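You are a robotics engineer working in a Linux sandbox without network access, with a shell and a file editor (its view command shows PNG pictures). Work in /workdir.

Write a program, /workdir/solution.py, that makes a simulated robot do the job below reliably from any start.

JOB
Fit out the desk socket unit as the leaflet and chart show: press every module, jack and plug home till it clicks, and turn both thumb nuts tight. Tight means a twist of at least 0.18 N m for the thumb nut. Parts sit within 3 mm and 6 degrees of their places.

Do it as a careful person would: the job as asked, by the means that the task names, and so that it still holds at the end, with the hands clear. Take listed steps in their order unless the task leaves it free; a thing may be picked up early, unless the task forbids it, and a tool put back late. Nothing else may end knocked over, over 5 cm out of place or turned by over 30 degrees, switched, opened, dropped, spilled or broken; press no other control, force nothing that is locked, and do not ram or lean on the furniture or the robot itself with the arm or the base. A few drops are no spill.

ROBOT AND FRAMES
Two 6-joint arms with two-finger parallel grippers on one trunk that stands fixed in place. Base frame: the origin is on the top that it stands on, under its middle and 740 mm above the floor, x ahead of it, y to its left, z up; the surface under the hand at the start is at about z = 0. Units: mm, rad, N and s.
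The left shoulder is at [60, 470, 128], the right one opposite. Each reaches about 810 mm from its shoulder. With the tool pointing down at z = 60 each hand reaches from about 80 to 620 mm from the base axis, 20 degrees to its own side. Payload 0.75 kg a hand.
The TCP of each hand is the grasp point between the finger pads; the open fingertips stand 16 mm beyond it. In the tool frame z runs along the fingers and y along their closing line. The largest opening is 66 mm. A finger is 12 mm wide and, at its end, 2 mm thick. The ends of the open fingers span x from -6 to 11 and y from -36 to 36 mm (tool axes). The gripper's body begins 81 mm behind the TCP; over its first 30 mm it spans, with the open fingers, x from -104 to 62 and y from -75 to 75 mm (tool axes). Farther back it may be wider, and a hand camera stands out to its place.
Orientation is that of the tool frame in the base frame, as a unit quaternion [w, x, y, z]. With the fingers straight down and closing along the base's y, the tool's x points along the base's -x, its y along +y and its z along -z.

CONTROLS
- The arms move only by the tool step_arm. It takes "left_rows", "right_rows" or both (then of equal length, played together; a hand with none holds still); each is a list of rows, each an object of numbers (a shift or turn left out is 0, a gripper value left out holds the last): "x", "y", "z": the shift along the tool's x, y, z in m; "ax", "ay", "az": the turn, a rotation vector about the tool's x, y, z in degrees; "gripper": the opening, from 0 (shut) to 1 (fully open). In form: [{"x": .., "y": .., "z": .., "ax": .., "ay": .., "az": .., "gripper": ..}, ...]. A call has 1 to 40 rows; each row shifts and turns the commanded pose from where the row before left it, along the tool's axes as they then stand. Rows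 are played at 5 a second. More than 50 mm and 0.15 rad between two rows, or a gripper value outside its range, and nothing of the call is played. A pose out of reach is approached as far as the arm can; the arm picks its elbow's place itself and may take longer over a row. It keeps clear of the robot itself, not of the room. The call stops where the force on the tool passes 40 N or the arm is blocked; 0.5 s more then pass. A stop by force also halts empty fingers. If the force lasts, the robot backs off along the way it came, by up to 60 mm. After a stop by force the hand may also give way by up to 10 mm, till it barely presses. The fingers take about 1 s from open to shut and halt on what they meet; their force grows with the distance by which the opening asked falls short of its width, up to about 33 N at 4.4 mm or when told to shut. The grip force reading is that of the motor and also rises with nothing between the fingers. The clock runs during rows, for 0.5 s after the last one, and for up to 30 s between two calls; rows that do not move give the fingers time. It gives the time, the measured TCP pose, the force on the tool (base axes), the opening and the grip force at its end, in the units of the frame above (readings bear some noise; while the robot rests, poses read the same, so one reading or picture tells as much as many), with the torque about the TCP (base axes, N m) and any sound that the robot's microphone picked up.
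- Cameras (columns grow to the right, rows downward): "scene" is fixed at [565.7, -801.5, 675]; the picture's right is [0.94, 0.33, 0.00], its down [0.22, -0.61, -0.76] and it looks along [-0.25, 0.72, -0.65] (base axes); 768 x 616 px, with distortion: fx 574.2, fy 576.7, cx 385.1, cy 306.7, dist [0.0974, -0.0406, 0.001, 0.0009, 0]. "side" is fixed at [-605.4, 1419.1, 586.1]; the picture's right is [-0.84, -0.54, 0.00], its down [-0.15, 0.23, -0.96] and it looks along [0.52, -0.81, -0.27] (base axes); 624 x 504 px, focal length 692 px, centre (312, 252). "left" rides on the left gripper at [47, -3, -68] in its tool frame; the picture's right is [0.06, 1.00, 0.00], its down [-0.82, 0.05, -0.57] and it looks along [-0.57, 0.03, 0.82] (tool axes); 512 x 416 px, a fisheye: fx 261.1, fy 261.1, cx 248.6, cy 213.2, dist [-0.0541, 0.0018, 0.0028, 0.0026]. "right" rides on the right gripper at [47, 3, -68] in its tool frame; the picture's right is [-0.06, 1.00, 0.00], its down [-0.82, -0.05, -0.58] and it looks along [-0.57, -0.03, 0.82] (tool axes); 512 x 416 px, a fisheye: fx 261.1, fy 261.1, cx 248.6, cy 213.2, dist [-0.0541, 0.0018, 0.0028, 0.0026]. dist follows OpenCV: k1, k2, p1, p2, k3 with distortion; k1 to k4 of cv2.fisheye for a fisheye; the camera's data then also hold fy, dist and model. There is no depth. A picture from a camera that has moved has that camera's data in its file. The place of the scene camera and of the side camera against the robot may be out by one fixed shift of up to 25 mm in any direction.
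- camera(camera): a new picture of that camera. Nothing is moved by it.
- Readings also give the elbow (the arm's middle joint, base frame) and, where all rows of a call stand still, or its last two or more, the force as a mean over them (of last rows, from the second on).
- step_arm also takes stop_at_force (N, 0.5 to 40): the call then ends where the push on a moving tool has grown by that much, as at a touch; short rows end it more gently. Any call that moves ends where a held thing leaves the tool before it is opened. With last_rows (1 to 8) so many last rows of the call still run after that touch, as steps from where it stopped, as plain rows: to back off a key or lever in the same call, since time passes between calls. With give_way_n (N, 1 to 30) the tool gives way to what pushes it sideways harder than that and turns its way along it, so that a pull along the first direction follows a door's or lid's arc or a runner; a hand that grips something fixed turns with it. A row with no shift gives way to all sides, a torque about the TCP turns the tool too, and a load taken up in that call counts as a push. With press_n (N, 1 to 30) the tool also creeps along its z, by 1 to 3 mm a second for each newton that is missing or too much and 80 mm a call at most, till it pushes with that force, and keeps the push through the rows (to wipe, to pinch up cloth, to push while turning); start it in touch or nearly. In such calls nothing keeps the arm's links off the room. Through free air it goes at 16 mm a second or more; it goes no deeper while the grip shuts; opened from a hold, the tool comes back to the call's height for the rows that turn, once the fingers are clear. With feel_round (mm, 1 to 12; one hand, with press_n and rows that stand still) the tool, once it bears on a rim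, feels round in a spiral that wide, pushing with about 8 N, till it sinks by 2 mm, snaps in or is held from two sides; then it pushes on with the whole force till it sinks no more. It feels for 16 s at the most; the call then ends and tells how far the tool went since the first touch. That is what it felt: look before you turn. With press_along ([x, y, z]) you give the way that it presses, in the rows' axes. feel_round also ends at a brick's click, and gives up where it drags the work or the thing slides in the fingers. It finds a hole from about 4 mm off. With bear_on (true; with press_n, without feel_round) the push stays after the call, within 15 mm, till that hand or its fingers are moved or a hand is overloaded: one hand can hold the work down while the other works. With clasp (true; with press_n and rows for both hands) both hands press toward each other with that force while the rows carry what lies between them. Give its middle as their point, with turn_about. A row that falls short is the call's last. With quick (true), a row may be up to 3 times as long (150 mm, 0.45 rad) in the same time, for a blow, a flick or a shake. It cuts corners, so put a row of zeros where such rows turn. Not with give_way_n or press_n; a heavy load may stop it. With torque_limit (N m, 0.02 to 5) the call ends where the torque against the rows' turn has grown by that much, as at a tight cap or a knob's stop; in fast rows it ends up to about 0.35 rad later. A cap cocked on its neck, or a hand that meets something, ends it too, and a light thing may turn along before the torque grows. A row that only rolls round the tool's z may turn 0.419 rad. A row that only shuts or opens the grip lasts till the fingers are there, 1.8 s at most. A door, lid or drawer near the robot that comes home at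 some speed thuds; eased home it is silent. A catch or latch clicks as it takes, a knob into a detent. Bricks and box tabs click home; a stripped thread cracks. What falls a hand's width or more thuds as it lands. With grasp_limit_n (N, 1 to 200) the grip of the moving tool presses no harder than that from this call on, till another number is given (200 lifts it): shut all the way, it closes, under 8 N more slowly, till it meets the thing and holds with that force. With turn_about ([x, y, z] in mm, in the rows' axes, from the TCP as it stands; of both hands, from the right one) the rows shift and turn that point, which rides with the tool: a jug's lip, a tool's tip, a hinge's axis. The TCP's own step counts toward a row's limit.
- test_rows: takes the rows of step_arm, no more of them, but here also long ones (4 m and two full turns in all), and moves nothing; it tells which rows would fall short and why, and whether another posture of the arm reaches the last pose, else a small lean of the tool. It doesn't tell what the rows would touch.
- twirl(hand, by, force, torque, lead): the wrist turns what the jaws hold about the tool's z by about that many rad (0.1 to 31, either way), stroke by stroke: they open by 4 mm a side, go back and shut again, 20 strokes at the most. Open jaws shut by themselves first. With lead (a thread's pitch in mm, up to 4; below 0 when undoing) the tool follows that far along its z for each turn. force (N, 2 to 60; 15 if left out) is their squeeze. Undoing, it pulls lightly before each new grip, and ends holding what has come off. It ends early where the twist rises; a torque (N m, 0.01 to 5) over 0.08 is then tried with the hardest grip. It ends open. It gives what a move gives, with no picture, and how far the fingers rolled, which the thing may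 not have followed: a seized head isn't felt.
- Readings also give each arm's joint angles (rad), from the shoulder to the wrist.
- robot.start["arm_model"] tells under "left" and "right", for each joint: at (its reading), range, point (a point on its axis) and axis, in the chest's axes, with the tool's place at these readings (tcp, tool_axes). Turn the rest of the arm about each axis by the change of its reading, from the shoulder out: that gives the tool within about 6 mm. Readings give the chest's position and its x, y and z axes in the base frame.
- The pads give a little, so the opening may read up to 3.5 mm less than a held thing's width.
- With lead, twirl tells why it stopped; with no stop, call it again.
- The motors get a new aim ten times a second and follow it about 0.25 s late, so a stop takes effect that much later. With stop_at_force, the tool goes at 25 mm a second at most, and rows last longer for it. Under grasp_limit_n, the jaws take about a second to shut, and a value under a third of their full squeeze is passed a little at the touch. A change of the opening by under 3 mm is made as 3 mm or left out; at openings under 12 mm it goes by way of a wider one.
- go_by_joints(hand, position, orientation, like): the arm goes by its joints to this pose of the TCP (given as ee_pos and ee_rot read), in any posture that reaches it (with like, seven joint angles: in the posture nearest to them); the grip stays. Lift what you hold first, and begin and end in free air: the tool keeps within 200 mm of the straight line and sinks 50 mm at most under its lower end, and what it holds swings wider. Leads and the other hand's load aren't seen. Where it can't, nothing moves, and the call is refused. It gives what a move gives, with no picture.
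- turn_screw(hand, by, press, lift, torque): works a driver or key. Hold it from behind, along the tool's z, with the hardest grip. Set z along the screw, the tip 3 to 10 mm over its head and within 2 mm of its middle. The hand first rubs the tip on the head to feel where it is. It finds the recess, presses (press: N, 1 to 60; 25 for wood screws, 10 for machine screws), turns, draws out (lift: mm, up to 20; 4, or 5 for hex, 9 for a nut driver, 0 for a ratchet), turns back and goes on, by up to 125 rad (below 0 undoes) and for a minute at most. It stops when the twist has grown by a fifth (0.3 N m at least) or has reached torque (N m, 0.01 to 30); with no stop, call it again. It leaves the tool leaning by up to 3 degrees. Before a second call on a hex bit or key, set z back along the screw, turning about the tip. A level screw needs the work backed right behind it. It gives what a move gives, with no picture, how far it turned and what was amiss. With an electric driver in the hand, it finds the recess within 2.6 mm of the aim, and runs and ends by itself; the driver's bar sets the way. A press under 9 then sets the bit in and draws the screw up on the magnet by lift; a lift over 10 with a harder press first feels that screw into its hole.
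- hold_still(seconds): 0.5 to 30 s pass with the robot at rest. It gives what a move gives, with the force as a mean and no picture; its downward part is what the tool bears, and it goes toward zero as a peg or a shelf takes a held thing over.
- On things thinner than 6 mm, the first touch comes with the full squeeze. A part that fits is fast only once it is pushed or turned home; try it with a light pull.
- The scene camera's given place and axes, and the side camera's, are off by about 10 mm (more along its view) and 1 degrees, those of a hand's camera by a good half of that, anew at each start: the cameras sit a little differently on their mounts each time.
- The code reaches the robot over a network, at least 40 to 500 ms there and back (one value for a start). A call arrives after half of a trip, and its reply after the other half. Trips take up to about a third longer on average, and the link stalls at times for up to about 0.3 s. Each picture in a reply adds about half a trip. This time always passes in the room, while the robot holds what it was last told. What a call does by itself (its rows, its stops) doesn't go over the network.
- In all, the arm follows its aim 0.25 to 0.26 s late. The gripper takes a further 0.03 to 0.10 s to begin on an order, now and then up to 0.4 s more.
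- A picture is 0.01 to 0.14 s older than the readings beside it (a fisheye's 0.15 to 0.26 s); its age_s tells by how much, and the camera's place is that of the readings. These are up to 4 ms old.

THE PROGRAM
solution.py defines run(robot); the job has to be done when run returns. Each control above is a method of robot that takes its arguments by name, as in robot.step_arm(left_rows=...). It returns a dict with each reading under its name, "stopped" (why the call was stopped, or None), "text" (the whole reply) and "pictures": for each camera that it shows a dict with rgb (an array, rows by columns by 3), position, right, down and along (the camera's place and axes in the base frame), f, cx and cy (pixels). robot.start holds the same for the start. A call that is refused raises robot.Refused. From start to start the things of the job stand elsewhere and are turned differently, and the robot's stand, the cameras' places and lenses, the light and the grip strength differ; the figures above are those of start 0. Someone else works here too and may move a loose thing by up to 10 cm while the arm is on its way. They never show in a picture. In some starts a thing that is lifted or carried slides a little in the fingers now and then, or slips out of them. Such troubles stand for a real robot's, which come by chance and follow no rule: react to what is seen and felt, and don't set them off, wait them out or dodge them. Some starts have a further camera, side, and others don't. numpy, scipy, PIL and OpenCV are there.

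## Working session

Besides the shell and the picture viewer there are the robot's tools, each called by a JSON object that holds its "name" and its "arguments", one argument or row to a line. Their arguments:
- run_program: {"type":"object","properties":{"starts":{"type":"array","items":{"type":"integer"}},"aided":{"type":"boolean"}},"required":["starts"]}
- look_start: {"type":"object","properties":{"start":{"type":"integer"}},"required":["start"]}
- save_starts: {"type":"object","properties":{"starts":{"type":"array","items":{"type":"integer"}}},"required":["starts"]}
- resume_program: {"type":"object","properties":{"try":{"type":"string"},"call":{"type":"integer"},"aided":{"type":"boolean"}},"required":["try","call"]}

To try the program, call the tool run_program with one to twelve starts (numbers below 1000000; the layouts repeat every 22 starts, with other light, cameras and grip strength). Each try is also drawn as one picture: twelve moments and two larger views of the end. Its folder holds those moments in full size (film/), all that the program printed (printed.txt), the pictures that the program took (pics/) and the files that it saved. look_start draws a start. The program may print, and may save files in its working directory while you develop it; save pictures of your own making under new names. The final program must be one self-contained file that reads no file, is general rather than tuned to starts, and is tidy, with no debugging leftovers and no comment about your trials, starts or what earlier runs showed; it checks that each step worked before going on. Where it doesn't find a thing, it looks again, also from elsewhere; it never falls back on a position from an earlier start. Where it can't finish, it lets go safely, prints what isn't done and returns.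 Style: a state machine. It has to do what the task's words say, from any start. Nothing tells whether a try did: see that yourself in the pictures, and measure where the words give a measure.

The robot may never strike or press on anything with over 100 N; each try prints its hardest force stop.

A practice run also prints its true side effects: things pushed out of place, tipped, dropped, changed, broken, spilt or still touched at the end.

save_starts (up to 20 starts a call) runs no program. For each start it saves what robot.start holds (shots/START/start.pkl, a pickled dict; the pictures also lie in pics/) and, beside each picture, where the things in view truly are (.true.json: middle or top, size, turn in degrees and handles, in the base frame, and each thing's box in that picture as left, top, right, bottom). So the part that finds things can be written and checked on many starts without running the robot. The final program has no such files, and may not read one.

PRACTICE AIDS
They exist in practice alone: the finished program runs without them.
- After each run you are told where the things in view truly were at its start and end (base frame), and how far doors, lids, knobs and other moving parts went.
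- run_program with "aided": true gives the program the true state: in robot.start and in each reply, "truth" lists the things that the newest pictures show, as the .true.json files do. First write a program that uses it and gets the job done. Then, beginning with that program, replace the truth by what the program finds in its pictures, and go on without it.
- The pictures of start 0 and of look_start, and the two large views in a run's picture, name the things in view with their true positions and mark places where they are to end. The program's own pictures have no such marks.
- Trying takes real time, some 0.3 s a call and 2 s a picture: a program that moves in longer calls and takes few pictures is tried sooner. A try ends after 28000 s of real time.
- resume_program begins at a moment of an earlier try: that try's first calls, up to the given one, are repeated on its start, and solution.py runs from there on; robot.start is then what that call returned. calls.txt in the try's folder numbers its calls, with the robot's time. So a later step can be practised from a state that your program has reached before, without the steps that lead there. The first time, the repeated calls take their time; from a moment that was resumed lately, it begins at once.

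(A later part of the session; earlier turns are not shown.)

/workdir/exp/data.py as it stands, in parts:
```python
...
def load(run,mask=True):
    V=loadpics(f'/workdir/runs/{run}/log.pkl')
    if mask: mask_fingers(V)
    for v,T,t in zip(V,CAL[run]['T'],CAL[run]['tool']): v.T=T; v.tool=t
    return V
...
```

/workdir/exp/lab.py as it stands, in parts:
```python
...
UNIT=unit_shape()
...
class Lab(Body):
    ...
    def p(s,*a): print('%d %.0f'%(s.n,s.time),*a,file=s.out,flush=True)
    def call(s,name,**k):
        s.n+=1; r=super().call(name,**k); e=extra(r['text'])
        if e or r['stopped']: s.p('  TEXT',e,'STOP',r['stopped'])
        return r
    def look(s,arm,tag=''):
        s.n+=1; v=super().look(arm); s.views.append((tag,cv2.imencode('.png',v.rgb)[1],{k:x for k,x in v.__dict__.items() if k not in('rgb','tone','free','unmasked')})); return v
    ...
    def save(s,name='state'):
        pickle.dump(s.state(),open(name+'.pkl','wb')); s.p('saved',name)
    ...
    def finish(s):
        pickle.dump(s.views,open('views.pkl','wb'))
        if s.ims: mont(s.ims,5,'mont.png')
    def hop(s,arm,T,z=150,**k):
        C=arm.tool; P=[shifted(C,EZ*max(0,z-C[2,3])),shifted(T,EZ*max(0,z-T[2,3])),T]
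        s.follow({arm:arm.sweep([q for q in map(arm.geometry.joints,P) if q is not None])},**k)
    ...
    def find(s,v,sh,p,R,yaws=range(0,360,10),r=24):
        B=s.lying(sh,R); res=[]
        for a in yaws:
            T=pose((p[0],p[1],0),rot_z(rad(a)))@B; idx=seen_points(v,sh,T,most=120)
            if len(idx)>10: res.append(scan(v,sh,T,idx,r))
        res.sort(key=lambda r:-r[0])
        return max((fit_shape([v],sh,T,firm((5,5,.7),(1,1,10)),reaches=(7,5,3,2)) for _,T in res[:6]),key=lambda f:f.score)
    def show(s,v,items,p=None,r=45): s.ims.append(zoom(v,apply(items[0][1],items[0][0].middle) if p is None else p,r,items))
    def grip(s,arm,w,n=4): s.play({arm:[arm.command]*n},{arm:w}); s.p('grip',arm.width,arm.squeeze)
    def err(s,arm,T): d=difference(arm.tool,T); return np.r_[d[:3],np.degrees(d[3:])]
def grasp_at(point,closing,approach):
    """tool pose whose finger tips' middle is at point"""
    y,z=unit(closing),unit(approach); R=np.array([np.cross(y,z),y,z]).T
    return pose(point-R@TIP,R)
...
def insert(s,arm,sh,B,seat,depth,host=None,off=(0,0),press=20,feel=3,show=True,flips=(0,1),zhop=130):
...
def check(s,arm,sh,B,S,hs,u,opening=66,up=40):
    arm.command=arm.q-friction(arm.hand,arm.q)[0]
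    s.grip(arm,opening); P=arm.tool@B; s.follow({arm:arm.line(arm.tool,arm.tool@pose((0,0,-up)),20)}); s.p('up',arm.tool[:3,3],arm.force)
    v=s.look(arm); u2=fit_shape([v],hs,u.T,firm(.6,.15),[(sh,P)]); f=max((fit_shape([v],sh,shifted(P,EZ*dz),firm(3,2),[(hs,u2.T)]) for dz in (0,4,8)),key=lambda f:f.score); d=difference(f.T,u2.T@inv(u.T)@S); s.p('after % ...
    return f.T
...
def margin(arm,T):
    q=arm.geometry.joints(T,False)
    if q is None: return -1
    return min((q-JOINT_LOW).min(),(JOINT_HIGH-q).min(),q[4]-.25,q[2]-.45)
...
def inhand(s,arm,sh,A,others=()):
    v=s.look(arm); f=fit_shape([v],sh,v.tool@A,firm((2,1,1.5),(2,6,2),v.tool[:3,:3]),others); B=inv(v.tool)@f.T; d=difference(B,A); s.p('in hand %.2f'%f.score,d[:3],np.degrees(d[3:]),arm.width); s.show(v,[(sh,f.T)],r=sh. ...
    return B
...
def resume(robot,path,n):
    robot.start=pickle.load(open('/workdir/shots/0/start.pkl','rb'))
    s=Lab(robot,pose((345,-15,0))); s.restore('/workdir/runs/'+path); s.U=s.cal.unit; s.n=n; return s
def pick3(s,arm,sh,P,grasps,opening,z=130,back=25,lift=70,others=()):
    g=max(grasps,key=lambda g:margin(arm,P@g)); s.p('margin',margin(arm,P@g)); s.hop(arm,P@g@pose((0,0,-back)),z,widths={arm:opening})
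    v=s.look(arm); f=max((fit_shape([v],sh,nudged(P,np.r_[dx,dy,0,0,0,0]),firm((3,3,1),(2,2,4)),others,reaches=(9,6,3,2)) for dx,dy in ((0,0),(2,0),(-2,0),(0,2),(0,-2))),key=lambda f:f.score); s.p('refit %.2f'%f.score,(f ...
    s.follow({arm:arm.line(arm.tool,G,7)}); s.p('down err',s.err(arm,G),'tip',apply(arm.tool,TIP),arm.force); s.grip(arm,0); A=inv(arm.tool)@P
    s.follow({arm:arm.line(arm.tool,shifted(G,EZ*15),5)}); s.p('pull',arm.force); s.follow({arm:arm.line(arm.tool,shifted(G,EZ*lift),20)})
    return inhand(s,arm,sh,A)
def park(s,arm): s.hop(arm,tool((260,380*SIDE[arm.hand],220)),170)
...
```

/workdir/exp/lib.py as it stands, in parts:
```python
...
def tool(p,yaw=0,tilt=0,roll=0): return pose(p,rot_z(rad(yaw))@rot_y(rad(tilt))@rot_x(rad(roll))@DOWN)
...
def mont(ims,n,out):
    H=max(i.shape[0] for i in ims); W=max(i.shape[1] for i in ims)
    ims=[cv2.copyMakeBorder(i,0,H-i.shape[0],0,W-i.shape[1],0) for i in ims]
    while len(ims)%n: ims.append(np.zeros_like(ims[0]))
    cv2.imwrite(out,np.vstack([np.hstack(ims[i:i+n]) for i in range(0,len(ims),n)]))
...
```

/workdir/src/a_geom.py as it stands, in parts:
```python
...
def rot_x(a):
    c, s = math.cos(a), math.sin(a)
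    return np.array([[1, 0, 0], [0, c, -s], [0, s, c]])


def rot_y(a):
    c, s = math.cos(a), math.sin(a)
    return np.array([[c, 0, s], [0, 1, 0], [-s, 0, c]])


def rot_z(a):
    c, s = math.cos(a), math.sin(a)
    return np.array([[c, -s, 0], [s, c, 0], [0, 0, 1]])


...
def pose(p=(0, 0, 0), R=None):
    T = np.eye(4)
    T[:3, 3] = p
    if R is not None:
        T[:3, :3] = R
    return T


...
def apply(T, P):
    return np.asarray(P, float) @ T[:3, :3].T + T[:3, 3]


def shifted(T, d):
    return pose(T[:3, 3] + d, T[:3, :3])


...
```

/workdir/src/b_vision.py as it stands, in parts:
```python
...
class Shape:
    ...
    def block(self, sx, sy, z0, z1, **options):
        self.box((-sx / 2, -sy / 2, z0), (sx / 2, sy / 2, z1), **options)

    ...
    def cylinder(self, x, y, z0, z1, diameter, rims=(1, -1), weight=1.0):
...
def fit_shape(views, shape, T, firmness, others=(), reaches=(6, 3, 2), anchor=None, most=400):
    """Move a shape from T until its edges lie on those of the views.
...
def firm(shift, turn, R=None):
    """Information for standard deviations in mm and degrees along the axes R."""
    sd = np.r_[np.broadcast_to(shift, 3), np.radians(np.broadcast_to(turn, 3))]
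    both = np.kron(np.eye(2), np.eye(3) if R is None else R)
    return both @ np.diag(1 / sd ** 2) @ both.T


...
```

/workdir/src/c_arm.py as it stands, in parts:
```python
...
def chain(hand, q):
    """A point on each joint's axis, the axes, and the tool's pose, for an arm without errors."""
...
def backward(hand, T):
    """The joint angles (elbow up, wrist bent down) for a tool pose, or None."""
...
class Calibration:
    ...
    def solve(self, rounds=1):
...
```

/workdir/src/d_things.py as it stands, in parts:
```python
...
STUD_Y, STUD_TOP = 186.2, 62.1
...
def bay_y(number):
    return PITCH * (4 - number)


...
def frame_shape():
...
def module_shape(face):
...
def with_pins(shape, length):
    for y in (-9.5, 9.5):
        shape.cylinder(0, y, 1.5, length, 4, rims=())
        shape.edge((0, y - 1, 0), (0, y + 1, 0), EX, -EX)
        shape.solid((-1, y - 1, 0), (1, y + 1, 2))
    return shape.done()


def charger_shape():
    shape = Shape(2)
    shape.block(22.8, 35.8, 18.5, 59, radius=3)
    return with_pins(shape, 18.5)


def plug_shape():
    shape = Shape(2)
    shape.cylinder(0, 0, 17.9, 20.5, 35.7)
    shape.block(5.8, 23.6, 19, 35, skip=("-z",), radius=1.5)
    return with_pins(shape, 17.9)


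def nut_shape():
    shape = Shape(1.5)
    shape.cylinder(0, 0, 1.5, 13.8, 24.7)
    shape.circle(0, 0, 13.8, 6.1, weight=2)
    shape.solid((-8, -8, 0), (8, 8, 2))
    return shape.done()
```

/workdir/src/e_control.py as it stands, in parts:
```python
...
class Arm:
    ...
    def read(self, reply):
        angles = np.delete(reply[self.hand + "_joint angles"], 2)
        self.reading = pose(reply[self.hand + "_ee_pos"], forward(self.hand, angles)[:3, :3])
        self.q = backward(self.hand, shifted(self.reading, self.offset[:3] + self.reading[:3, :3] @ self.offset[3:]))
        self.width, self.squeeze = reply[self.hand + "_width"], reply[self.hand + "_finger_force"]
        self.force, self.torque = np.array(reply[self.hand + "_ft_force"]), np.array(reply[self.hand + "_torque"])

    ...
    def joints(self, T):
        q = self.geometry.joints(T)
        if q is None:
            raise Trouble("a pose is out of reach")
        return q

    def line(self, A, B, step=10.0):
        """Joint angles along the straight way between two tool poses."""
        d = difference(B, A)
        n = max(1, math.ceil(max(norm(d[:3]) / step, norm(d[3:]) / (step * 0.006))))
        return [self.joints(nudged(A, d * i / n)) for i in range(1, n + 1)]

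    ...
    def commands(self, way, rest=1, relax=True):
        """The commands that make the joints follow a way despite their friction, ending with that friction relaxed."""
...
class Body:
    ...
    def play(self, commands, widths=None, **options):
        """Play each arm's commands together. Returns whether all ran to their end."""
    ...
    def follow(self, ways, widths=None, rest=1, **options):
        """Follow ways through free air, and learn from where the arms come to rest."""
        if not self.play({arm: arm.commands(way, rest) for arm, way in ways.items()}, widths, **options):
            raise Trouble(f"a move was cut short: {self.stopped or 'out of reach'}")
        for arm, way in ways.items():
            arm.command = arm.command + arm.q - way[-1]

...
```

View /workdir/v/a.png

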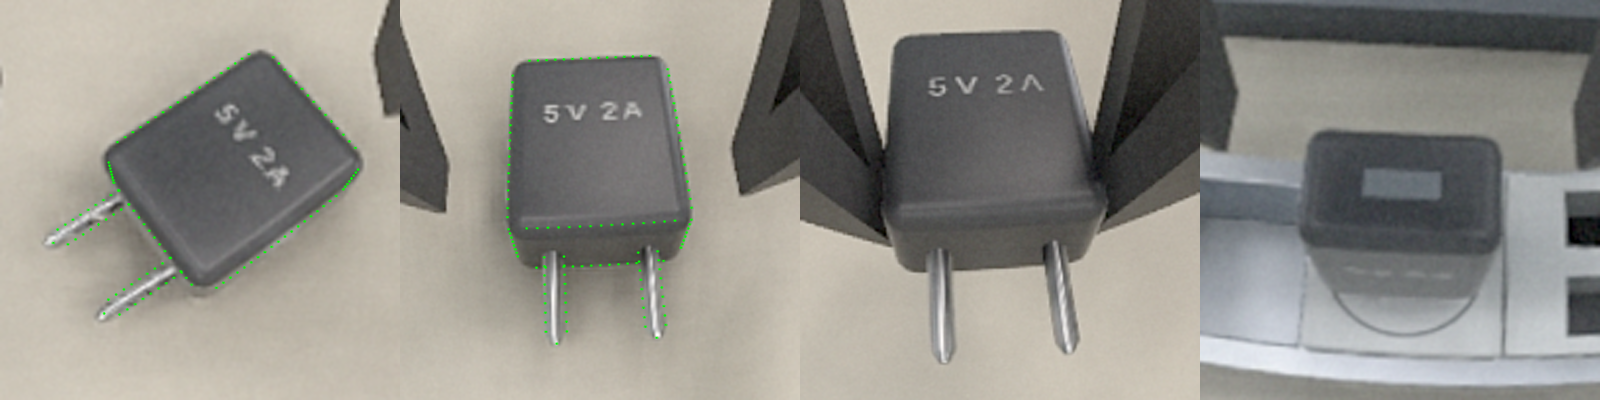

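```bash
cd /workdir && python - <<'E'
s=open('src/d_things.py').read()
s=s.replace("shape.block(22.8, 35.8, 18.5, 59, radius=3)\n    return with_pins(shape, 18.5)","shape.block(22.6, 35.8, 19.5, 62.8, radius=3)\n    return with_pins(shape, 19.5)").replace("shape.cylinder(0, y, 1.5, length, 4, rims=())","shape.cylinder(0, y, 1.5, length, 3.7, rims=())")
open('src/d_things.py','w').write(s)
E
cat > solution.py <<'E'
import sys; sys.path.insert(0,'/workdir/exp')
from lab import *
def run(robot):
    late=robot.start['t']>400
    s=resume(robot,*(('015_start0/receiver.pkl',226) if late else ('012_start0/bay5.pkl',44))); L,R=s.L,s.R
    try:
        W=lambda x,y,z=0: apply(s.U,(x-345,y+15,z))
        top=lambda z,ax=EY:[grasp_at(np.array([0,0,z]),g*ax,-EZ) for g in (1,-1)]
        if late:
            sh=charger_shape(); P=s.U@pose((0,96,31.5)); g=max(top(45),key=lambda g:margin(L,P@g))
            s.hop(L,shifted(P@g,EZ*25),170,widths={L:50}); s.follow({L:L.line(L.tool,P@g,7)}); s.grip(L,0); z=L.tool[:3,3]; s.p('held',L.force)
            for k in (2,3,3): s.play({L:L.commands(L.line(L.tool,shifted(L.tool,EZ*k),2),relax=False)}); s.p('pull',L.tool[:3,3]-z,L.force)
            for f in (10,20,30): s.play({L:[L.command]*8},press_n=f); s.p('push',f,L.tool[:3,3]-z,L.force)
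            v=s.look(L); s.show(v,[(sh,P)])
            L.command=L.q.copy(); s.grip(L,50); s.follow({L:L.line(L.tool,shifted(L.tool,EZ*40),20)}); park(s,L)
            sh=module_shape('socket'); s.hop(R,tool(W(344,-159,120),-90),170,widths={R:66}); v=s.look(R)
            f=max((fit_shape([v],sh,pose(W(344,-158,48),rot_x(rad(a))@rot_y(rad(b)))@pose((0,0,-21)),firm(5,15),reaches=(12,9,6,3,2)) for a in (-20,-10,0,10,20) for b in (-20,-10,0,10,20)),key=lambda f:f.score)
            s.p('cocked',f.score,f.T[:3,3],f.T[:3,2]); s.show(v,[(sh,f.T)])
            B=pick3(s,R,sh,f.T,top(33,EX),66,z=150,lift=60)
            B,S,u=insert(s,R,sh,B,s.U@pose((0,bay_y(3),8)),30,press=22,show=False,zhop=230) if 0 else (B,0,0)
            s.hop(R,tool(W(345,-400,60),-90),170); B=inhand(s,R,sh,B); H=pose(W(345,-400,1.5),s.U[:3,:3]); H=max([H,H@pose(R=rot_z(np.pi))],key=lambda S:margin(R,S@inv(B)))
            s.follow({R:R.line(R.tool,H@inv(B),7)}); s.grip(R,66); H=R.tool@B; s.follow({R:R.line(R.tool,shifted(R.tool,EZ*60),20)}); s.save('socket')
            hs=sh; sh=plug_shape()
            B=pick3(s,R,sh,pose((158.44,-13.2,0),rot_z(rad(87.7))),[grasp_at(np.array([0,0,25.]),g*EX,(0,math.sin(rad(t)),-math.cos(rad(t)))) for g in (1,-1) for t in (15,-15)],30,z=170)
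            B,S,u=insert(s,R,sh,B,H@pose((0,0,24)),18,host=(hs,H),press=20,zhop=170)
            for f in (20,30): s.play({R:[R.command]*8},press_n=f,press_along=(-R.tool[2,:3]).tolist()); s.p('more',(R.tool@B)[:3,3]-S[:3,3],R.force)
            check(s,R,sh,B,S,hs,u,36); park(s,R); s.save('plug')
        else:
            sh=frame_shape(); F=s.U@pose((100,0,12)); g={}; A={}; B={}
            for arm in (L,R):
                k=SIDE[arm.hand]; g[arm]=grasp_at(np.array([0,k*165,3.]),k*EX,-EZ); s.p(g[arm][:3,0],margin(arm,F@g[arm])); s.hop(arm,shifted(F@g[arm],EZ*30),110,widths={arm:66})
                v=s.look(arm); f=fit_shape([v],sh,F,firm((2,2,.5),.3)); A[arm]=f.T; s.p('frame %.2f'%f.score,(f.T-F)[:3,3]); s.show(v,[(sh,f.T)],apply(F,(0,k*175,5)),60)
            both=lambda P,step:s.follow({a:a.line(a.tool,P(a),step) for a in (L,R)})
            both(lambda a:A[a]@g[a],7); s.p(L.force,R.force,s.err(L,A[L]@g[L]),s.err(R,A[R]@g[R])); s.play({a:[a.command]*5 for a in (L,R)},{L:0,R:0}); s.p(L.width,R.width,L.force,R.force)
            for a in (L,R): B[a]=inv(a.tool)@A[a]
            T0={a:a.tool for a in (L,R)}
            s.follow({a:[a.joints(shifted(T0[a],EZ*z)) for z in np.linspace(5,66,7)] for a in (L,R)}); s.p(L.force,R.force)
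            S=s.U@pose((0,0,38)); s.follow({a:[a.joints(shifted(T0[a],EZ*66+(S-F)[:3,3]*(k,k,0))) for k in np.linspace(.05,1,9)] for a in (L,R)}); s.p(L.force,R.force)
            for a in (L,R):
                k=SIDE[a.hand]; v=s.look(a); f=fit_shape([v],sh,v.tool@B[a],firm(1.5,1.5)); B[a]=inv(v.tool)@f.T; u=fit_shape([v],UNIT,s.U,firm(1,.2),[(sh,f.T)]); A[a]=u.T
                s.p('hover %.2f %.2f'%(f.score,u.score),apply(f.T,(0,k*STUD_Y,0))-apply(u.T,(0,k*STUD_Y,STUD_TOP))); s.show(v,[(sh,f.T),(UNIT,u.T)],apply(f.T,(0,k*175,5)),60)
            gap=lambda a:apply(a.tool@B[a],(0,SIDE[a.hand]*STUD_Y,0))-apply(A[a],(0,SIDE[a.hand]*STUD_Y,STUD_TOP))
            s.follow({a:[a.joints(shifted(a.tool,(EZ*2-gap(a))*k)) for k in (.25,.5,.75,1)] for a in (L,R)}); s.p('over',gap(L),gap(R),L.force,R.force); s.save('over')
            for a in (L,R):
                t=s.time; s.play({a:[a.command]*3},press_n=8,feel_round=3); s.p('felt %.1f'%(s.time-t),gap(L),gap(R),L.force,R.force)
                for b in (L,R): v=s.look(b); s.show(v,[(sh,b.tool@B[b]),(UNIT,A[b])],apply(b.tool@B[b],(0,SIDE[b.hand]*175,5)),60)
            s.play({a:[a.command]*10 for a in (L,R)},press_n=8); s.p('pressed',gap(L),gap(R),L.force,R.force)
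            for a in (L,R): a.command=a.q.copy()
            s.play({a:[a.command]*5 for a in (L,R)},{L:66,R:66}); both(lambda a:shifted(a.tool,EZ*40),20)
            for b in (L,R): v=s.look(b); s.show(v,[(sh,A[b]@pose((0,0,38))),(UNIT,A[b])],apply(A[b],(0,SIDE[b.hand]*175,45)),60); park(s,b)
            s.save('frame')
    finally: s.finish()
E
```

```text
(no output)
```

{"name": "resume_program", "arguments": {
  "try": "015_start0",
  "call": 226,
  "aided": true
}}

```text
start 0: the program crashed; ended at 716 s after 28 calls; force stops 0; side effects: none; picture: runs/017_start0/film.png
truly, at the start (base frame, mm): top frame middle [445.0, -15.0, 17.0], turned -90.0 degrees; switch module middle [444.0, -270.0, 24.0], turned -92.0 degrees; socket module middle [434.0, 233.0, 21.0], turned 162.0 degrees; socket module middle [464.0, -457.0, 21.0], turned 51.0 degrees; charging module middle [73.0, 151.0, 21.0], turned -139.0 degrees; jack carrier middle [453.0, -371.0, 21.0], turned -135.0 degrees; jack carrier middle [415.0, 333.0, 21.0], turned 125.0 degrees; blank module middle [104.0, 253.0, 21.0], turned -152.0 degrees; network jack middle [339.0, 371.0, 9.0], turned 66.0 degrees; video jack middle [292.0, 197.0, 9.0], turned 101.0 degrees; network jack middle [198.0, 174.0, 9.0], turned 64.0 degrees; audio jack middle [142.0, -95.0, 9.0], turned -145.0 degrees; memory stick middle [235.0, 5.0, 40.0], turned -90.0 degrees; receiver dongle middle [283.0, -248.0, 4.0], turned 116.0 degrees; video dongle middle [235.0, -95.0, 50.0], turned -90.0 degrees; phone charger middle [322.0, -352.0, 12.0], turned 32.0 degrees
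truly, at the end (base frame, mm): top frame middle [445.0, -15.0, 17.0], turned -90.0 degrees; switch module middle [444.0, -270.0, 24.0], turned -92.0 degrees; socket module middle [345.0, 81.0, 29.0], turned 90.0 degrees; socket module middle [344.0, -159.0, 46.0], turned 90.0 degrees; charging module middle [345.0, -15.0, 29.0], turned -90.0 degrees; jack carrier middle [345.0, -63.0, 29.0], turned -90.0 degrees; jack carrier middle [345.0, 129.0, 29.0], turned 89.0 degrees; blank module middle [104.0, 253.0, 21.0], turned -152.0 degrees; network jack middle [339.0, 371.0, 9.0], turned 66.0 degrees; video jack middle [357.0, -63.0, 47.0], turned 90.0 degrees; network jack middle [198.0, 174.0, 9.0], turned 64.0 degrees; audio jack middle [142.0, -95.0, 9.0], turned -145.0 degrees; memory stick middle [356.0, -15.0, 66.0], turned 88.0 degrees; receiver dongle middle [334.0, -15.0, 57.0], turned 90.0 degrees; video dongle middle [357.0, -64.0, 87.0], turned 90.0 degrees; phone charger middle [345.0, 79.0, 66.0], turned -90.0 degrees
Traceback (most recent call last):
  File "solution.py", line 22, in run
    s.follow({R:R.line(R.tool,H@inv(B),7)}); s.grip(R,66); H=R.tool@B; s.follow({R:R.line(R.tool,shifted(R.tool,EZ*60),20)}); s.save('socket')
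                                                                       ~~~~~~~~^^^^^^^^^^^^^^^^^^^^^^^^^^^^^^^^^^^^^^^^^^^^^
  File "/workdir/src/e_control.py", line 137, in follow
    raise Trouble(f"a move was cut short: {self.stopped or 'out of reach'}")
lib.Trouble: a move was cut short: out of reach
```

{"name": "resume_program", "arguments": {
  "try": "012_start0",
  "call": 44,
  "aided": true
}}

```text
start 0: the program ran to its end; ended at 200 s after 24 calls; force stops 0; side effects: none; picture: runs/018_start0/film.png
truly, at the start (base frame, mm): top frame middle [445.0, -15.0, 17.0], turned -90.0 degrees; switch module middle [444.0, -270.0, 24.0], turned -92.0 degrees; socket module middle [434.0, 233.0, 21.0], turned 162.0 degrees; socket module middle [464.0, -457.0, 21.0], turned 51.0 degrees; charging module middle [73.0, 151.0, 21.0], turned -139.0 degrees; jack carrier middle [453.0, -371.0, 21.0], turned -135.0 degrees; jack carrier middle [415.0, 333.0, 21.0], turned 125.0 degrees; blank module middle [104.0, 253.0, 21.0], turned -152.0 degrees; network jack middle [339.0, 371.0, 9.0], turned 66.0 degrees; video jack middle [292.0, 197.0, 9.0], turned 101.0 degrees; network jack middle [198.0, 174.0, 9.0], turned 64.0 degrees; audio jack middle [142.0, -95.0, 9.0], turned -145.0 degrees; memory stick middle [235.0, 5.0, 40.0], turned -90.0 degrees; receiver dongle middle [283.0, -248.0, 4.0], turned 116.0 degrees; video dongle middle [235.0, -95.0, 50.0], turned -90.0 degrees; phone charger middle [322.0, -352.0, 12.0], turned 32.0 degrees
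truly, at the end (base frame, mm): top frame middle [346.0, -14.0, 43.0], turned -90.0 degrees; switch module middle [444.0, -270.0, 24.0], turned -92.0 degrees; socket module middle [434.0, 233.0, 21.0], turned 162.0 degrees; socket module middle [464.0, -457.0, 21.0], turned 51.0 degrees; charging module middle [73.0, 151.0, 21.0], turned -139.0 degrees; jack carrier middle [345.0, -63.0, 29.0], turned -90.0 degrees; jack carrier middle [415.0, 333.0, 21.0], turned 125.0 degrees; blank module middle [104.0, 253.0, 21.0], turned -152.0 degrees; network jack middle [339.0, 371.0, 9.0], turned 66.0 degrees; video jack middle [292.0, 197.0, 9.0], turned 101.0 degrees; network jack middle [198.0, 174.0, 9.0], turned 64.0 degrees; audio jack middle [142.0, -95.0, 9.0], turned -145.0 degrees; memory stick middle [235.0, 5.0, 40.0], turned -90.0 degrees; receiver dongle middle [283.0, -248.0, 4.0], turned 116.0 degrees; video dongle middle [235.0, -95.0, 50.0], turned -90.0 degrees; phone charger middle [322.0, -352.0, 12.0], turned 32.0 degrees
```

```bash
cd /workdir && cut -c1-170 runs/017_start0/log.txt; echo; cut -c1-200 runs/018_start0/log.txt; python -c "
import cv2,numpy as np
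i=np.vstack([cv2.imread('runs/017_start0/mont.png'),cv2.imread('runs/018_start0/mont.png')]); cv2.imwrite('v/a.png',cv2.resize(i,None,fx=.85,fy=.85,interpolation=cv2.INTER_AREA))"
```

```text
229 639 grip 34.9 33.2
229 639 held [-1.4  2.3 -1.1]
230 640 pull [0.01 0.1  1.11] [  0.4   1.7 -10.6]
231 642 pull [0.01 0.1  1.21] [ 1.4 -1.5 -9.1]
232 644 pull [0.04 0.49 4.43] [-0.8  0.5 -7.4]
233 647 push 10 [ 1.07 -0.55  3.85] [-4.   6.5 12.3]
234 649 push 20 [ 2.21 -0.58  3.01] [-7.  11.2 20.1]
235 652 push 30 [ 2.97 -1.11  1.77] [-10.9  15.6  27.4]
237 655 grip 50.0 0.0
241 666 cocked 0.3896820265563013 [ 345.48 -150.61   36.67] [-0.04  0.01  1.  ]
241 666 margin 0.46596103305934533
243 674 refit 0.22 [-1.33 -0.67 -0.53]
244 677 down err [ 0.68  0.83 -0.57  0.34  0.03  0.04] tip [ 343.3 -149.7   68.5] [ 2.2  1.4 -0.5]
245 680 grip 0.0 21.5
246 682 pull [-0.7  0.7 -1.7]
248 684 in hand 0.12 [ 0.72 -0.    0.21] [0.07 1.7  0.71] 0.0
250 693 in hand 0.01 [ 0.15 -0.07  0.13] [-0.05  0.77 -0.07] 0.0
253 714 grip 65.9 0.1
254 715   TEXT right hand out of reach, approached as far as the arm can: row 1 (row 1: joint 6 at its end (1 is at the shoulder); short by 11.0 mm and 0.017 rad) STOP No

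44 0 [0. 1. 0.] 0.5580303544893249
46 127 frame 0.60 [-0.1  -1.25 -0.15]
46 127 [ 0. -1.  0.] 0.5882475985357013
48 133 frame 0.60 [ 0.39  1.52 -1.3 ]
49 136 [-1.3  1.4 -0.4] [ 1.2  0.1 -1.3] [-0.09  0.64  0.08  0.26 -0.08  0.22] [ 0.17 -1.22 -0.14 -0.11  0.03 -0.08]
50 138 57.6 57.6 [-0.9  0.9  0.4] [-1.8  0.2 -0.6]
51 141 [ 2.  -1.9 -0.9] [ 0.6  0.8 -0.8]
52 144 [-1.   2.2 -2. ] [ 2.3  2.  -1. ]
53 144 hover 0.52 0.62 [ 2.78  1.66 16.49]
54 144 hover 0.48 0.67 [ 1.69  2.19 16.05]
55 148 over [-2.2  -1.54  2.48] [-0.19 -1.12  2.75] [ 0.   1.3 -1.5] [-2.2 -2.9 -2.4]
55 148 saved over
56 156   TEXT the left tool went since the first touch: [1.5, 1.5, -22.5] | stopped in row 3 (left hand): it sank and bears again, or is held from two sides; the commanded pose is now the measured one
56 156 felt 8.2 [  2.04  -0.67 -22.55] [-1.86  0.91  3.68] [ 1.8 -0.4  5.5] [-0.9  0.5 -1.2]
59 179   TEXT the right tool went since the first touch: [0.4, 0.2, -1.5] STOP None
59 179 felt 22.4 [  1.2    0.58 -24.51] [  1.22   1.11 -25.76] [-0.5  1.  -1.5] [ 1.1 -1.5 10.4]
62 183 pressed [  1.54   0.08 -25.2 ] [  1.23   1.05 -25.69] [-1.3  0.7  6.2] [-0.9 -3.1  5.7]
68 199 saved frame
```

View /workdir/v/a.png

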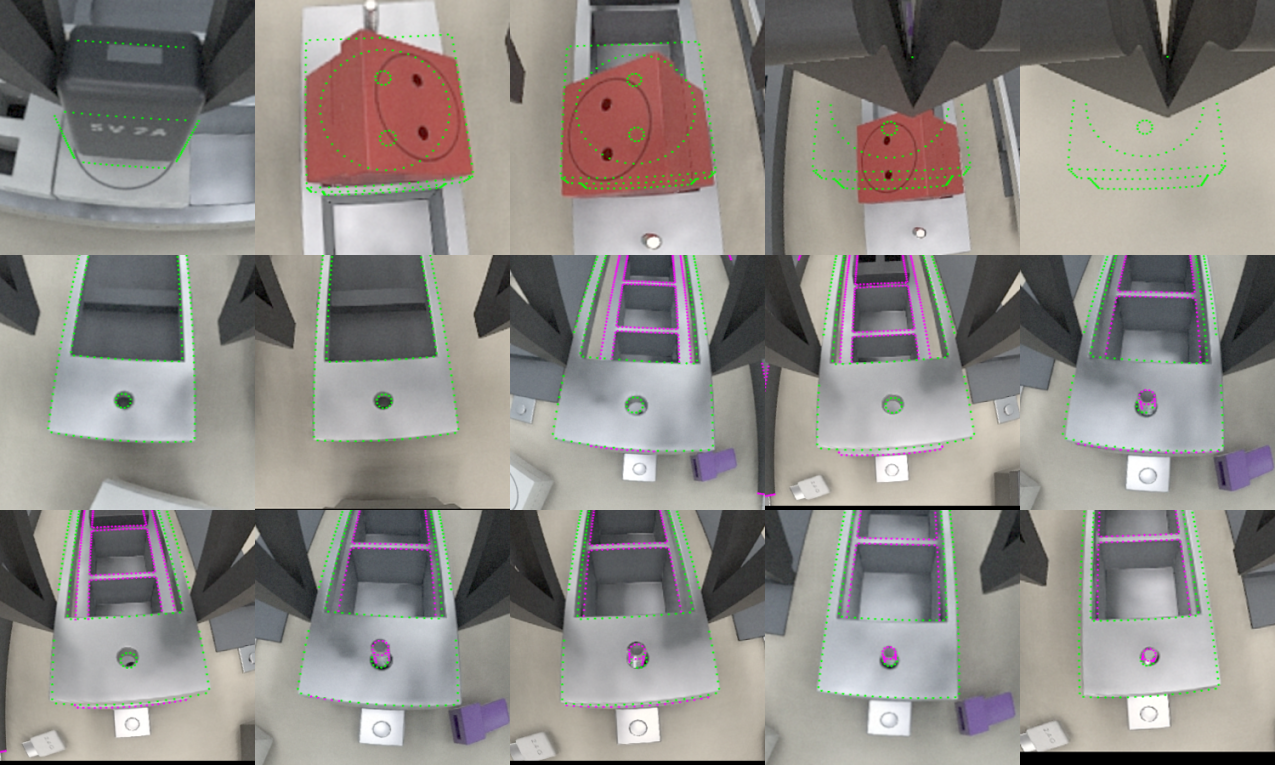

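```bash
cd /workdir
cat > solution.py <<'E'
import sys; sys.path.insert(0,'/workdir/exp')
from lab import *
def run(robot):
    s=resume(robot,'018_start0/frame.pkl',68); L,R=s.L,s.R
    try:
        W=lambda x,y,z=0: apply(s.U,(x-345,y+15,z))
        G=max([grasp_at(apply(s.U,(RACK_X,-180,12)),k*s.U[:3,0],-EZ) for k in (1,-1)],key=lambda T:margin(R,T))
        s.hop(R,shifted(G,EZ*30),130,widths={R:50}); s.follow({R:R.line(R.tool,G,7)}); s.grip(R,0); c=R.command.copy(); D=[]
        for j,a in enumerate((20,20,25,40,40,40)):
            for k in (1,-1):
                s.play({R:[c+np.eye(6)[j]*k*a/1000]*3}); D.append((R.command-c,R.q,R.force,R.torque)); s.p(j,k,(R.q-c)*1000,R.force,R.torque)
        pickle.dump(D,open('stiff.pkl','wb')); s.play({R:[c]*2}); s.grip(R,50); s.follow({R:R.line(R.tool,shifted(G,EZ*60),20)})
        sh=nut_shape(); s.hop(R,tool(W(166,-357,70),0),130); v=s.look(R); f=s.find(v,sh,W(156,-357),np.eye(3),[0],r=30); s.p('nut',f.score,f.T[:3,3])
        P=pose(f.T[:3,3]); B=pick3(s,R,sh,P,[grasp_at(np.array([0,0,4.]),rot_z(rad(a))@EY,-EZ) for a in (0,)],40,z=60)
        S=s.U@pose((0,-STUD_Y,48),rot_z(rad(-90))); s.hop(R,shifted(S,EZ*26)@inv(B),130); B=inhand(s,R,sh,B); v=s.look(R); u=fit_shape([v],UNIT,s.U,firm(1,.2),[(sh,v.tool@B),(frame_shape(),s.U@pose((0,0,38)))]); S=u.T@inv(s.U)@S
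        s.follow({R:R.line(R.tool,shifted(S,EZ*16)@inv(B),3)}); at=lambda:(R.tool@B)[:3,3]-S[:3,3]; s.p('over',u.score,at(),R.force); s.save('over')
        t=s.time; s.play({R:[R.command]*3},press_n=6,feel_round=3); s.p('felt %.1f'%(s.time-t),at(),R.force); v=s.look(R); s.show(v,[(sh,v.tool@B)],r=30); s.save('felt')
        for i in range(3):
            t=s.time; s.call('twirl',hand='right',by=6.3,force=15,torque=0.25,lead=1.0); s.p('twirl %.1f'%(s.time-t),at(),R.force,R.torque,R.width,R.q); v=s.look(R); s.show(v,[(sh,v.tool@B)],r=30)
    finally: s.finish()
E
```

```text
(no output)
```

{"name": "resume_program", "arguments": {
  "try": "018_start0",
  "call": 68,
  "aided": true
}}

```text
start 0: the program crashed; ended at 243 s after 21 calls; force stops 0; side effects: none; picture: runs/019_start0/film.png
truly, at the start (base frame, mm): top frame middle [445.0, -15.0, 17.0], turned -90.0 degrees; switch module middle [444.0, -270.0, 24.0], turned -92.0 degrees; socket module middle [434.0, 233.0, 21.0], turned 162.0 degrees; socket module middle [464.0, -457.0, 21.0], turned 51.0 degrees; charging module middle [73.0, 151.0, 21.0], turned -139.0 degrees; jack carrier middle [453.0, -371.0, 21.0], turned -135.0 degrees; jack carrier middle [415.0, 333.0, 21.0], turned 125.0 degrees; blank module middle [104.0, 253.0, 21.0], turned -152.0 degrees; network jack middle [339.0, 371.0, 9.0], turned 66.0 degrees; video jack middle [292.0, 197.0, 9.0], turned 101.0 degrees; network jack middle [198.0, 174.0, 9.0], turned 64.0 degrees; audio jack middle [142.0, -95.0, 9.0], turned -145.0 degrees; memory stick middle [235.0, 5.0, 40.0], turned -90.0 degrees; receiver dongle middle [283.0, -248.0, 4.0], turned 116.0 degrees; video dongle middle [235.0, -95.0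, 50.0], turned -90.0 degrees; phone charger middle [322.0, -352.0, 12.0], turned 32.0 degrees
truly, at the end (base frame, mm): top frame middle [346.0, -14.0, 43.0], turned -90.0 degrees; switch module middle [444.0, -270.0, 24.0], turned -92.0 degrees; socket module middle [434.0, 233.0, 21.0], turned 162.0 degrees; socket module middle [464.0, -457.0, 21.0], turned 51.0 degrees; charging module middle [73.0, 151.0, 21.0], turned -139.0 degrees; jack carrier middle [345.0, -63.0, 29.0], turned -90.0 degrees; jack carrier middle [415.0, 333.0, 21.0], turned 125.0 degrees; blank module middle [104.0, 253.0, 21.0], turned -152.0 degrees; network jack middle [339.0, 371.0, 9.0], turned 66.0 degrees; video jack middle [292.0, 197.0, 9.0], turned 101.0 degrees; network jack middle [198.0, 174.0, 9.0], turned 64.0 degrees; audio jack middle [142.0, -95.0, 9.0], turned -145.0 degrees; memory stick middle [235.0, 5.0, 40.0], turned -90.0 degrees; receiver dongle middle [283.0, -248.0, 4.0], turned 116.0 degrees; video dongle middle [235.0, -95.0, 50.0], turned -90.0 degrees; phone charger middle [322.0, -352.0, 12.0], turned 32.0 degrees
Traceback (most recent call last):
  File "solution.py", line 14, in run
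    P=pose(f.T[:3,3]); B=pick3(s,R,sh,P,[grasp_at(np.array([0,0,4.]),rot_z(rad(a))@EY,-EZ) for a in (0,)],40,z=60)
                         ~~~~~^^^^^^^^^^^^^^^^^^^^^^^^^^^^^^^^^^^^^^^^^^^^^^^^^^^^^^^^^^^^^^^^^^^^^^^^^^^^^^^^^^^^
  File "/workdir/exp/lab.py", line 141, in pick3
    g=max(grasps,key=lambda g:margin(arm,P@g)); s.p('margin',margin(arm,P@g)); s.hop(arm,P@g@pose((0,0,-back)),z,widths={arm:opening})
                                                                               ~~~~~^^^^^^^^^^^^^^^^^^^^^^^^^^^^^^^^^^^^^^^^^^^^^^^^^^
  File "/workdir/exp/lab.py", line 35, in hop
    s.follow({arm:arm.sweep([q for q in map(arm.geometry.joints,P) if q is not None])},**k)
    ~~~~~~~~^^^^^^^^^^^^^^^^^^^^^^^^^^^^^^^^^^^^^^^^^^^^^^^^^^^^^^^^^^^^^^^^^^^^^^^^^^^^^^^
  File "/workdir/src/e_control.py", line 137, in follow
    raise Trouble(f"a move was cut short: {self.stopped or 'out of reach'}")
lib.Trouble: a move was cut short: out of reach
```

```bash
cd /workdir && cut -c1-330 runs/019_start0/log.txt; cat > /tmp/k.py <<'E'
import sys; sys.path.insert(0,'/workdir/exp')
from lab import *
D=pickle.load(open('runs/019_start0/stiff.pkl','rb')); X=[];Y=[]
for c,q,f,t in D:
    p,a,T=chain('right',q); tau=-(np.cross(a,T[:3,3]-p)@f/1000+a@t); X.append(c-q); Y.append(tau)
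X,Y=np.array(X),np.array(Y)
for j in range(6): k=np.polyfit(X[:,j],Y[:,j],1); print(j,k[0],np.std(Y[:,j]-np.polyval(k,X[:,j])),np.ptp(Y[:,j]))
E
python /tmp/k.py
```

```text
71 209 grip 32.0 33.3
72 211 0 1 [ 1.9  12.42  6.74 -5.99 -1.6   6.89] [4.6 0.  0.1] [-0.15 -0.12 -0.07]
73 212 0 -1 [-1.26 12.67  6.39  1.   -1.48 -0.26] [-3.2  0.5  1.2] [-0.1  -0.87  0.02]
74 214 1 1 [-1.43 12.45  6.71  0.99 -1.58 -0.42] [-2.2 -6.3 10. ] [ 0.46 -0.32 -0.02]
75 216 1 -1 [-1.43 12.45  6.71  0.99 -1.58 -0.42] [  5.4   7.8 -17.3] [-0.26  0.55  0.  ]
76 217 2 1 [-1.13  9.18 11.71  0.02 -9.31 -0.14] [ 9.5 11.   1.4] [-0.24  0.7   0.05]
77 219 2 -1 [ 2.51 17.86 -0.42 -5.98  9.14  9.48] [ -6.6 -11.3  -6.8] [ 0.29 -0.74  0.03]
78 220 3 1 [ -7.18  16.5    1.55  13.01   6.55 -10.18] [ 1.6 -5.2  6.1] [-0.37 -0.99  0.2 ]
79 222 3 -1 [  7.27  15.61   2.75 -16.     4.2   23.28] [-0.6  3.2  0.7] [ 0.03  1.12 -0.27]
80 224 4 1 [  4.48  16.45   1.14 -10.99   6.98  12.47] [  8.1  11.1 -12.6] [ 0.13 -0.63  0.02]
81 226 4 -1 [ 1.6  13.67  5.43 -3.94  0.49  8.56] [ -7.  -11.8  13.9] [-0.73  0.39 -0.03]
82 227 5 1 [ 1.34 12.73  6.74 -3.95 -1.88  8.31] [1.8 0.3 3.8] [-0.43  0.54  0.29]
83 229 5 -1 [-0.54 12.74  6.72  0.02 -1.88  2.44] [-2.4 -0.4  0. ] [-0.13 -0.88 -0.38]
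85 232 grip 50.0 0.1
88 240 nut 0.573255648338879 [ 159.88 -359.37    0.29]
88 240 margin -0.09872047899725667
89 242   TEXT right hand out of reach, approached as far as the arm can: row 1 (row 1: the arm would meet the robot's body; short by 11.0 mm and 0.0 rad) STOP None
0 67.8507350035973 0.2525229052940185 2.3226505699439945
1 215.9667637539964 1.3711057956729615 8.392433023729538
2 298.55046976437615 1.1859251439098055 11.363779172484683
3 54.84217101950451 0.15530241468788453 2.8366478806931275
4 100.54357861074803 0.7145873730229599 6.898636937699309
5 9.44356373933935 0.046359401528435734 0.6993964302869135
```

View /workdir/runs/019_start0/mont.png

```text
The path /workdir/runs/019_start0/mont.png does not exist. Please provide a valid path.
```

```bash
cd /workdir && cat >> /tmp/k.py <<'E'
dX,dY=X[::2]-X[1::2],Y[::2]-Y[1::2]
print(dX*1000); print(dY); print(np.diag(dY)/np.diag(dX))
E
python /tmp/k.py | tail -13
```

```text
[[36.84  0.25 -0.36  6.99  0.12 -7.15]
 [ 0.   40.    0.    0.    0.    0.  ]
 [ 3.65  8.68 37.86 -6.   18.45  9.62]
 [14.45 -0.9   1.2  50.98 -2.35 33.46]
 [-2.89 -2.78  4.29  7.05 73.51 -3.92]
 [-1.88  0.02 -0.02  3.97  0.   74.14]]
[[ 2.32 -0.42  0.79  0.55  0.31 -0.07]
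 [ 0.46  8.39  1.01  0.46 -2.24 -0.03]
 [ 0.41  4.28 11.36 -0.46  4.21  0.05]
 [ 1.64  1.98 -0.25  2.84 -0.39  0.4 ]
 [ 0.   -4.6   6.02  0.38  6.9   0.03]
 [ 0.36  0.52  0.96  0.13 -0.47  0.7 ]]
[ 63.04 209.81 300.13  55.64  93.85   9.43]
```

```bash
cd /workdir && cat > /tmp/k.py <<'E'
import sys; sys.path.insert(0,'/workdir/exp')
from lab import *
from scipy.optimize import least_squares
D=pickle.load(open('runs/019_start0/stiff.pkl','rb'))
p,a,T=chain('right',D[0][1]); J=np.vstack([np.cross(a,T[:3,3]-p).T/1000,a.T])
X=np.array([c-q for c,q,f,t in D]); Wr=-np.array([np.r_[f,t] for c,q,f,t in D]); dX=X[::2]-X[1::2]; dW=Wr[::2]-Wr[1::2]
sc=np.array([1,1,1,8,8,8])
def m1(x): w=np.linalg.solve(J.T,(dX*x[:6]).T).T; return w*np.r_[1,1,1,x[6],x[6],x[6]]
def m2(x): return np.linalg.solve(J@J.T+np.diag([x[6]**2]*3+[x[7]**2]*3),J@(dX*x[:6]).T).T
for m,x0 in ((m1,[60,260,230,20,37,10,.5]),(m2,[60,260,230,20,37,10,.03,.1])):
    r=least_squares(lambda x:((m(x)-dW)*sc).ravel(),x0); print(r.x,np.sqrt(np.mean(r.fun**2)))
print(dW); print(np.linalg.solve(J.T,(dX*[43,265,227,10,37,10.4]).T).T)
E
python /tmp/k.py
```

```text
[ 81.36 219.65 244.28 142.83  67.52  31.07   0.28] 6.051968596154919
[ 62.43 238.72 328.11 108.69 163.19  27.53  -0.     1.61] 4.320426194879293
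[[ -7.8    0.5    1.1    0.05  -0.75   0.09]
 [  7.6   14.1  -27.3   -0.72   0.87   0.02]
 [-16.1  -22.3   -8.2    0.53  -1.44  -0.02]
 [ -2.2    8.4   -5.4    0.4    2.11  -0.47]
 [-15.1  -22.9   26.5   -0.86   1.02  -0.05]
 [ -4.2   -0.7   -3.8    0.3   -1.42  -0.67]]
[[ -3.55   2.89  -0.04  -0.5   -0.58   0.09]
 [ 15.42  23.88 -23.56  -4.88   3.11  -0.04]
 [-14.89 -21.62 -12.51   3.6   -2.72  -0.06]
 [ -3.44   0.09  -0.07   0.25  -0.43  -0.34]
 [ -1.    -2.35   9.65  -1.71   1.35   0.02]
 [ -1.7    1.12  -0.03  -0.53  -0.83  -0.75]]
```

```bash
cd /workdir && cat > /tmp/k.py <<'E'
import sys; sys.path.insert(0,'/workdir/exp')
from lab import *
for h,p in (('left',(345,85,110)),('right',(345,-150,85)),('right',(345,-60,55))):
  q=backward(h,tool(p)); pts,a,T=chain(h,q); Jv=np.cross(a,apply(T,(0,0,14))-pts).T/1000
  for K in ([43,265,227,10,37,10.4],[60,265,227,40,60,10],[60,400,400,40,37,10],[60,500,400,60,100,10],[60,220,300,55,94,9.4]):
    C=Jv@np.diag(1/np.array(K))@Jv.T*1000; F=np.linalg.solve(C,EZ); print(h,K,'F per mm',F,'ratio %.2f'%(norm(F[:2])/F[2]),'C ez',C@EZ,'eig',1/np.linalg.eigvalsh(C))
E
python /tmp/k.py; cut -c1-150 runs/010_start0/log.txt | grep -i -A3 "push" | head -20
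```

```text
left [43, 265, 227, 10, 37, 10.4] F per mm [-0.14  0.19  0.88] ratio 0.26 C ez [ 0.25 -0.33  1.25] eig [1.04 0.54 0.1 ]
left [60, 265, 227, 40, 60, 10] F per mm [-0.21  0.28  0.92] ratio 0.38 C ez [ 0.25 -0.33  1.25] eig [1.33 0.63 0.2 ]
left [60, 400, 400, 40, 37, 10] F per mm [-0.13  0.18  1.34] ratio 0.17 C ez [ 0.14 -0.19  0.79] eig [1.41 0.66 0.2 ]
left [60, 500, 400, 60, 100, 10] F per mm [-0.36  0.49  1.69] ratio 0.36 C ez [ 0.14 -0.19  0.67] eig [2.33 1.12 0.22]
left [60, 220, 300, 55, 94, 9.4] F per mm [-0.23  0.31  0.85] ratio 0.46 C ez [ 0.2  -0.27  1.33] eig [1.7  0.67 0.22]
right [43, 265, 227, 10, 37, 10.4] F per mm [-0.21 -0.24  1.12] ratio 0.29 C ez [0.33 0.37 1.04] eig [1.29 0.51 0.12]
right [60, 265, 227, 40, 60, 10] F per mm [-0.31 -0.35  1.19] ratio 0.40 C ez [0.33 0.37 1.04] eig [1.57 0.61 0.25]
right [60, 400, 400, 40, 37, 10] F per mm [-0.21 -0.24  1.67] ratio 0.19 C ez [0.19 0.21 0.65] eig [1.77 0.63 0.25]
right [60, 500, 400, 60, 100, 10] F per mm [-0.55 -0.62  2.18] ratio 0.38 C ez [0.18 0.21 0.56] eig [2.8  1.07 0.27]
right [60, 220, 300, 55, 94, 9.4] F per mm [-0.36 -0.4   1.12] ratio 0.48 C ez [0.27 0.31 1.09] eig [1.84 0.71 0.26]
right [43, 265, 227, 10, 37, 10.4] F per mm [-0.17 -0.24  0.89] ratio 0.33 C ez [0.31 0.45 1.3 ] eig [1.1  0.48 0.1 ]
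right [60, 265, 227, 40, 60, 10] F per mm [-0.25 -0.36  0.95] ratio 0.46 C ez [0.31 0.45 1.3 ] eig [1.43 0.55 0.19]
right [60, 400, 400, 40, 37, 10] F per mm [-0.17 -0.24  1.32] ratio 0.22 C ez [0.19 0.27 0.83] eig [1.44 0.62 0.19]
right [60, 500, 400, 60, 100, 10] F per mm [-0.43 -0.62  1.75] ratio 0.43 C ez [0.17 0.25 0.7 ] eig [2.51 0.99 0.21]
right [60, 220, 300, 55, 94, 9.4] F per mm [-0.3  -0.43  0.89] ratio 0.59 C ez [0.28 0.4  1.41] eig [1.81 0.59 0.2 ]
46 120 push 25 [ 1.25  1.19 30.02] [ 0.3 -0.3 14.7] 45.7
47 121 push 15 [ 1.38  1.5  29.95] [-3.5 -6.8 21.5] 45.7
48 122 push 6 [ 1.76  2.64 28.48] [ -8.  -11.5  32.6] 45.7
49 124 push 0 [ 1.93  3.36 26.9 ] [ -8.2 -13.   33.8] 46.1
50 125   TEXT stops so far: 1, the hardest at 46 N | stopped in row 2 (right hand): the force on the tool passed its limit at 46 N (the readings are f
50 125 push -5 [ 2.23  3.77 25.01] [1.3 0.9 1.8] 45.7
51 125 pushed 0.3702069058640733 [ 3.22  5.25 26.93]
52 128   TEXT stops so far: 1, the hardest at 46 N STOP None
53 130   TEXT stops so far: 1, the hardest at 46 N STOP None
53 130 grip 65.9 0.0
--
74 173 push 25 [ 0.24 -1.18 30.49] [-1.4  2.1 10.7] 46.1
75 175   TEXT stops so far: 1, the hardest at 46 N STOP None
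75 175 push 15 [ 0.57 -1.83 30.  ] [-4.4  6.1 23. ] 46.1
76 176   TEXT stops so far: 1, the hardest at 46 N STOP None
76 176 push 6 [ 0.84 -2.55 29.61] [-6.4 10.6 33.2] 46.1
77 178   TEXT stops so far: 1, the hardest at 46 N STOP None
77 178 push 0 [ 1.37 -5.07 26.85] [-7.4  8.1 28.7] 46.1
78 179   TEXT stops so far: 1, the hardest at 46 N STOP None
78 179 push -5 [ 2.37 -7.65 25.08] [-7.1  8.3 30.6] 46.1
```

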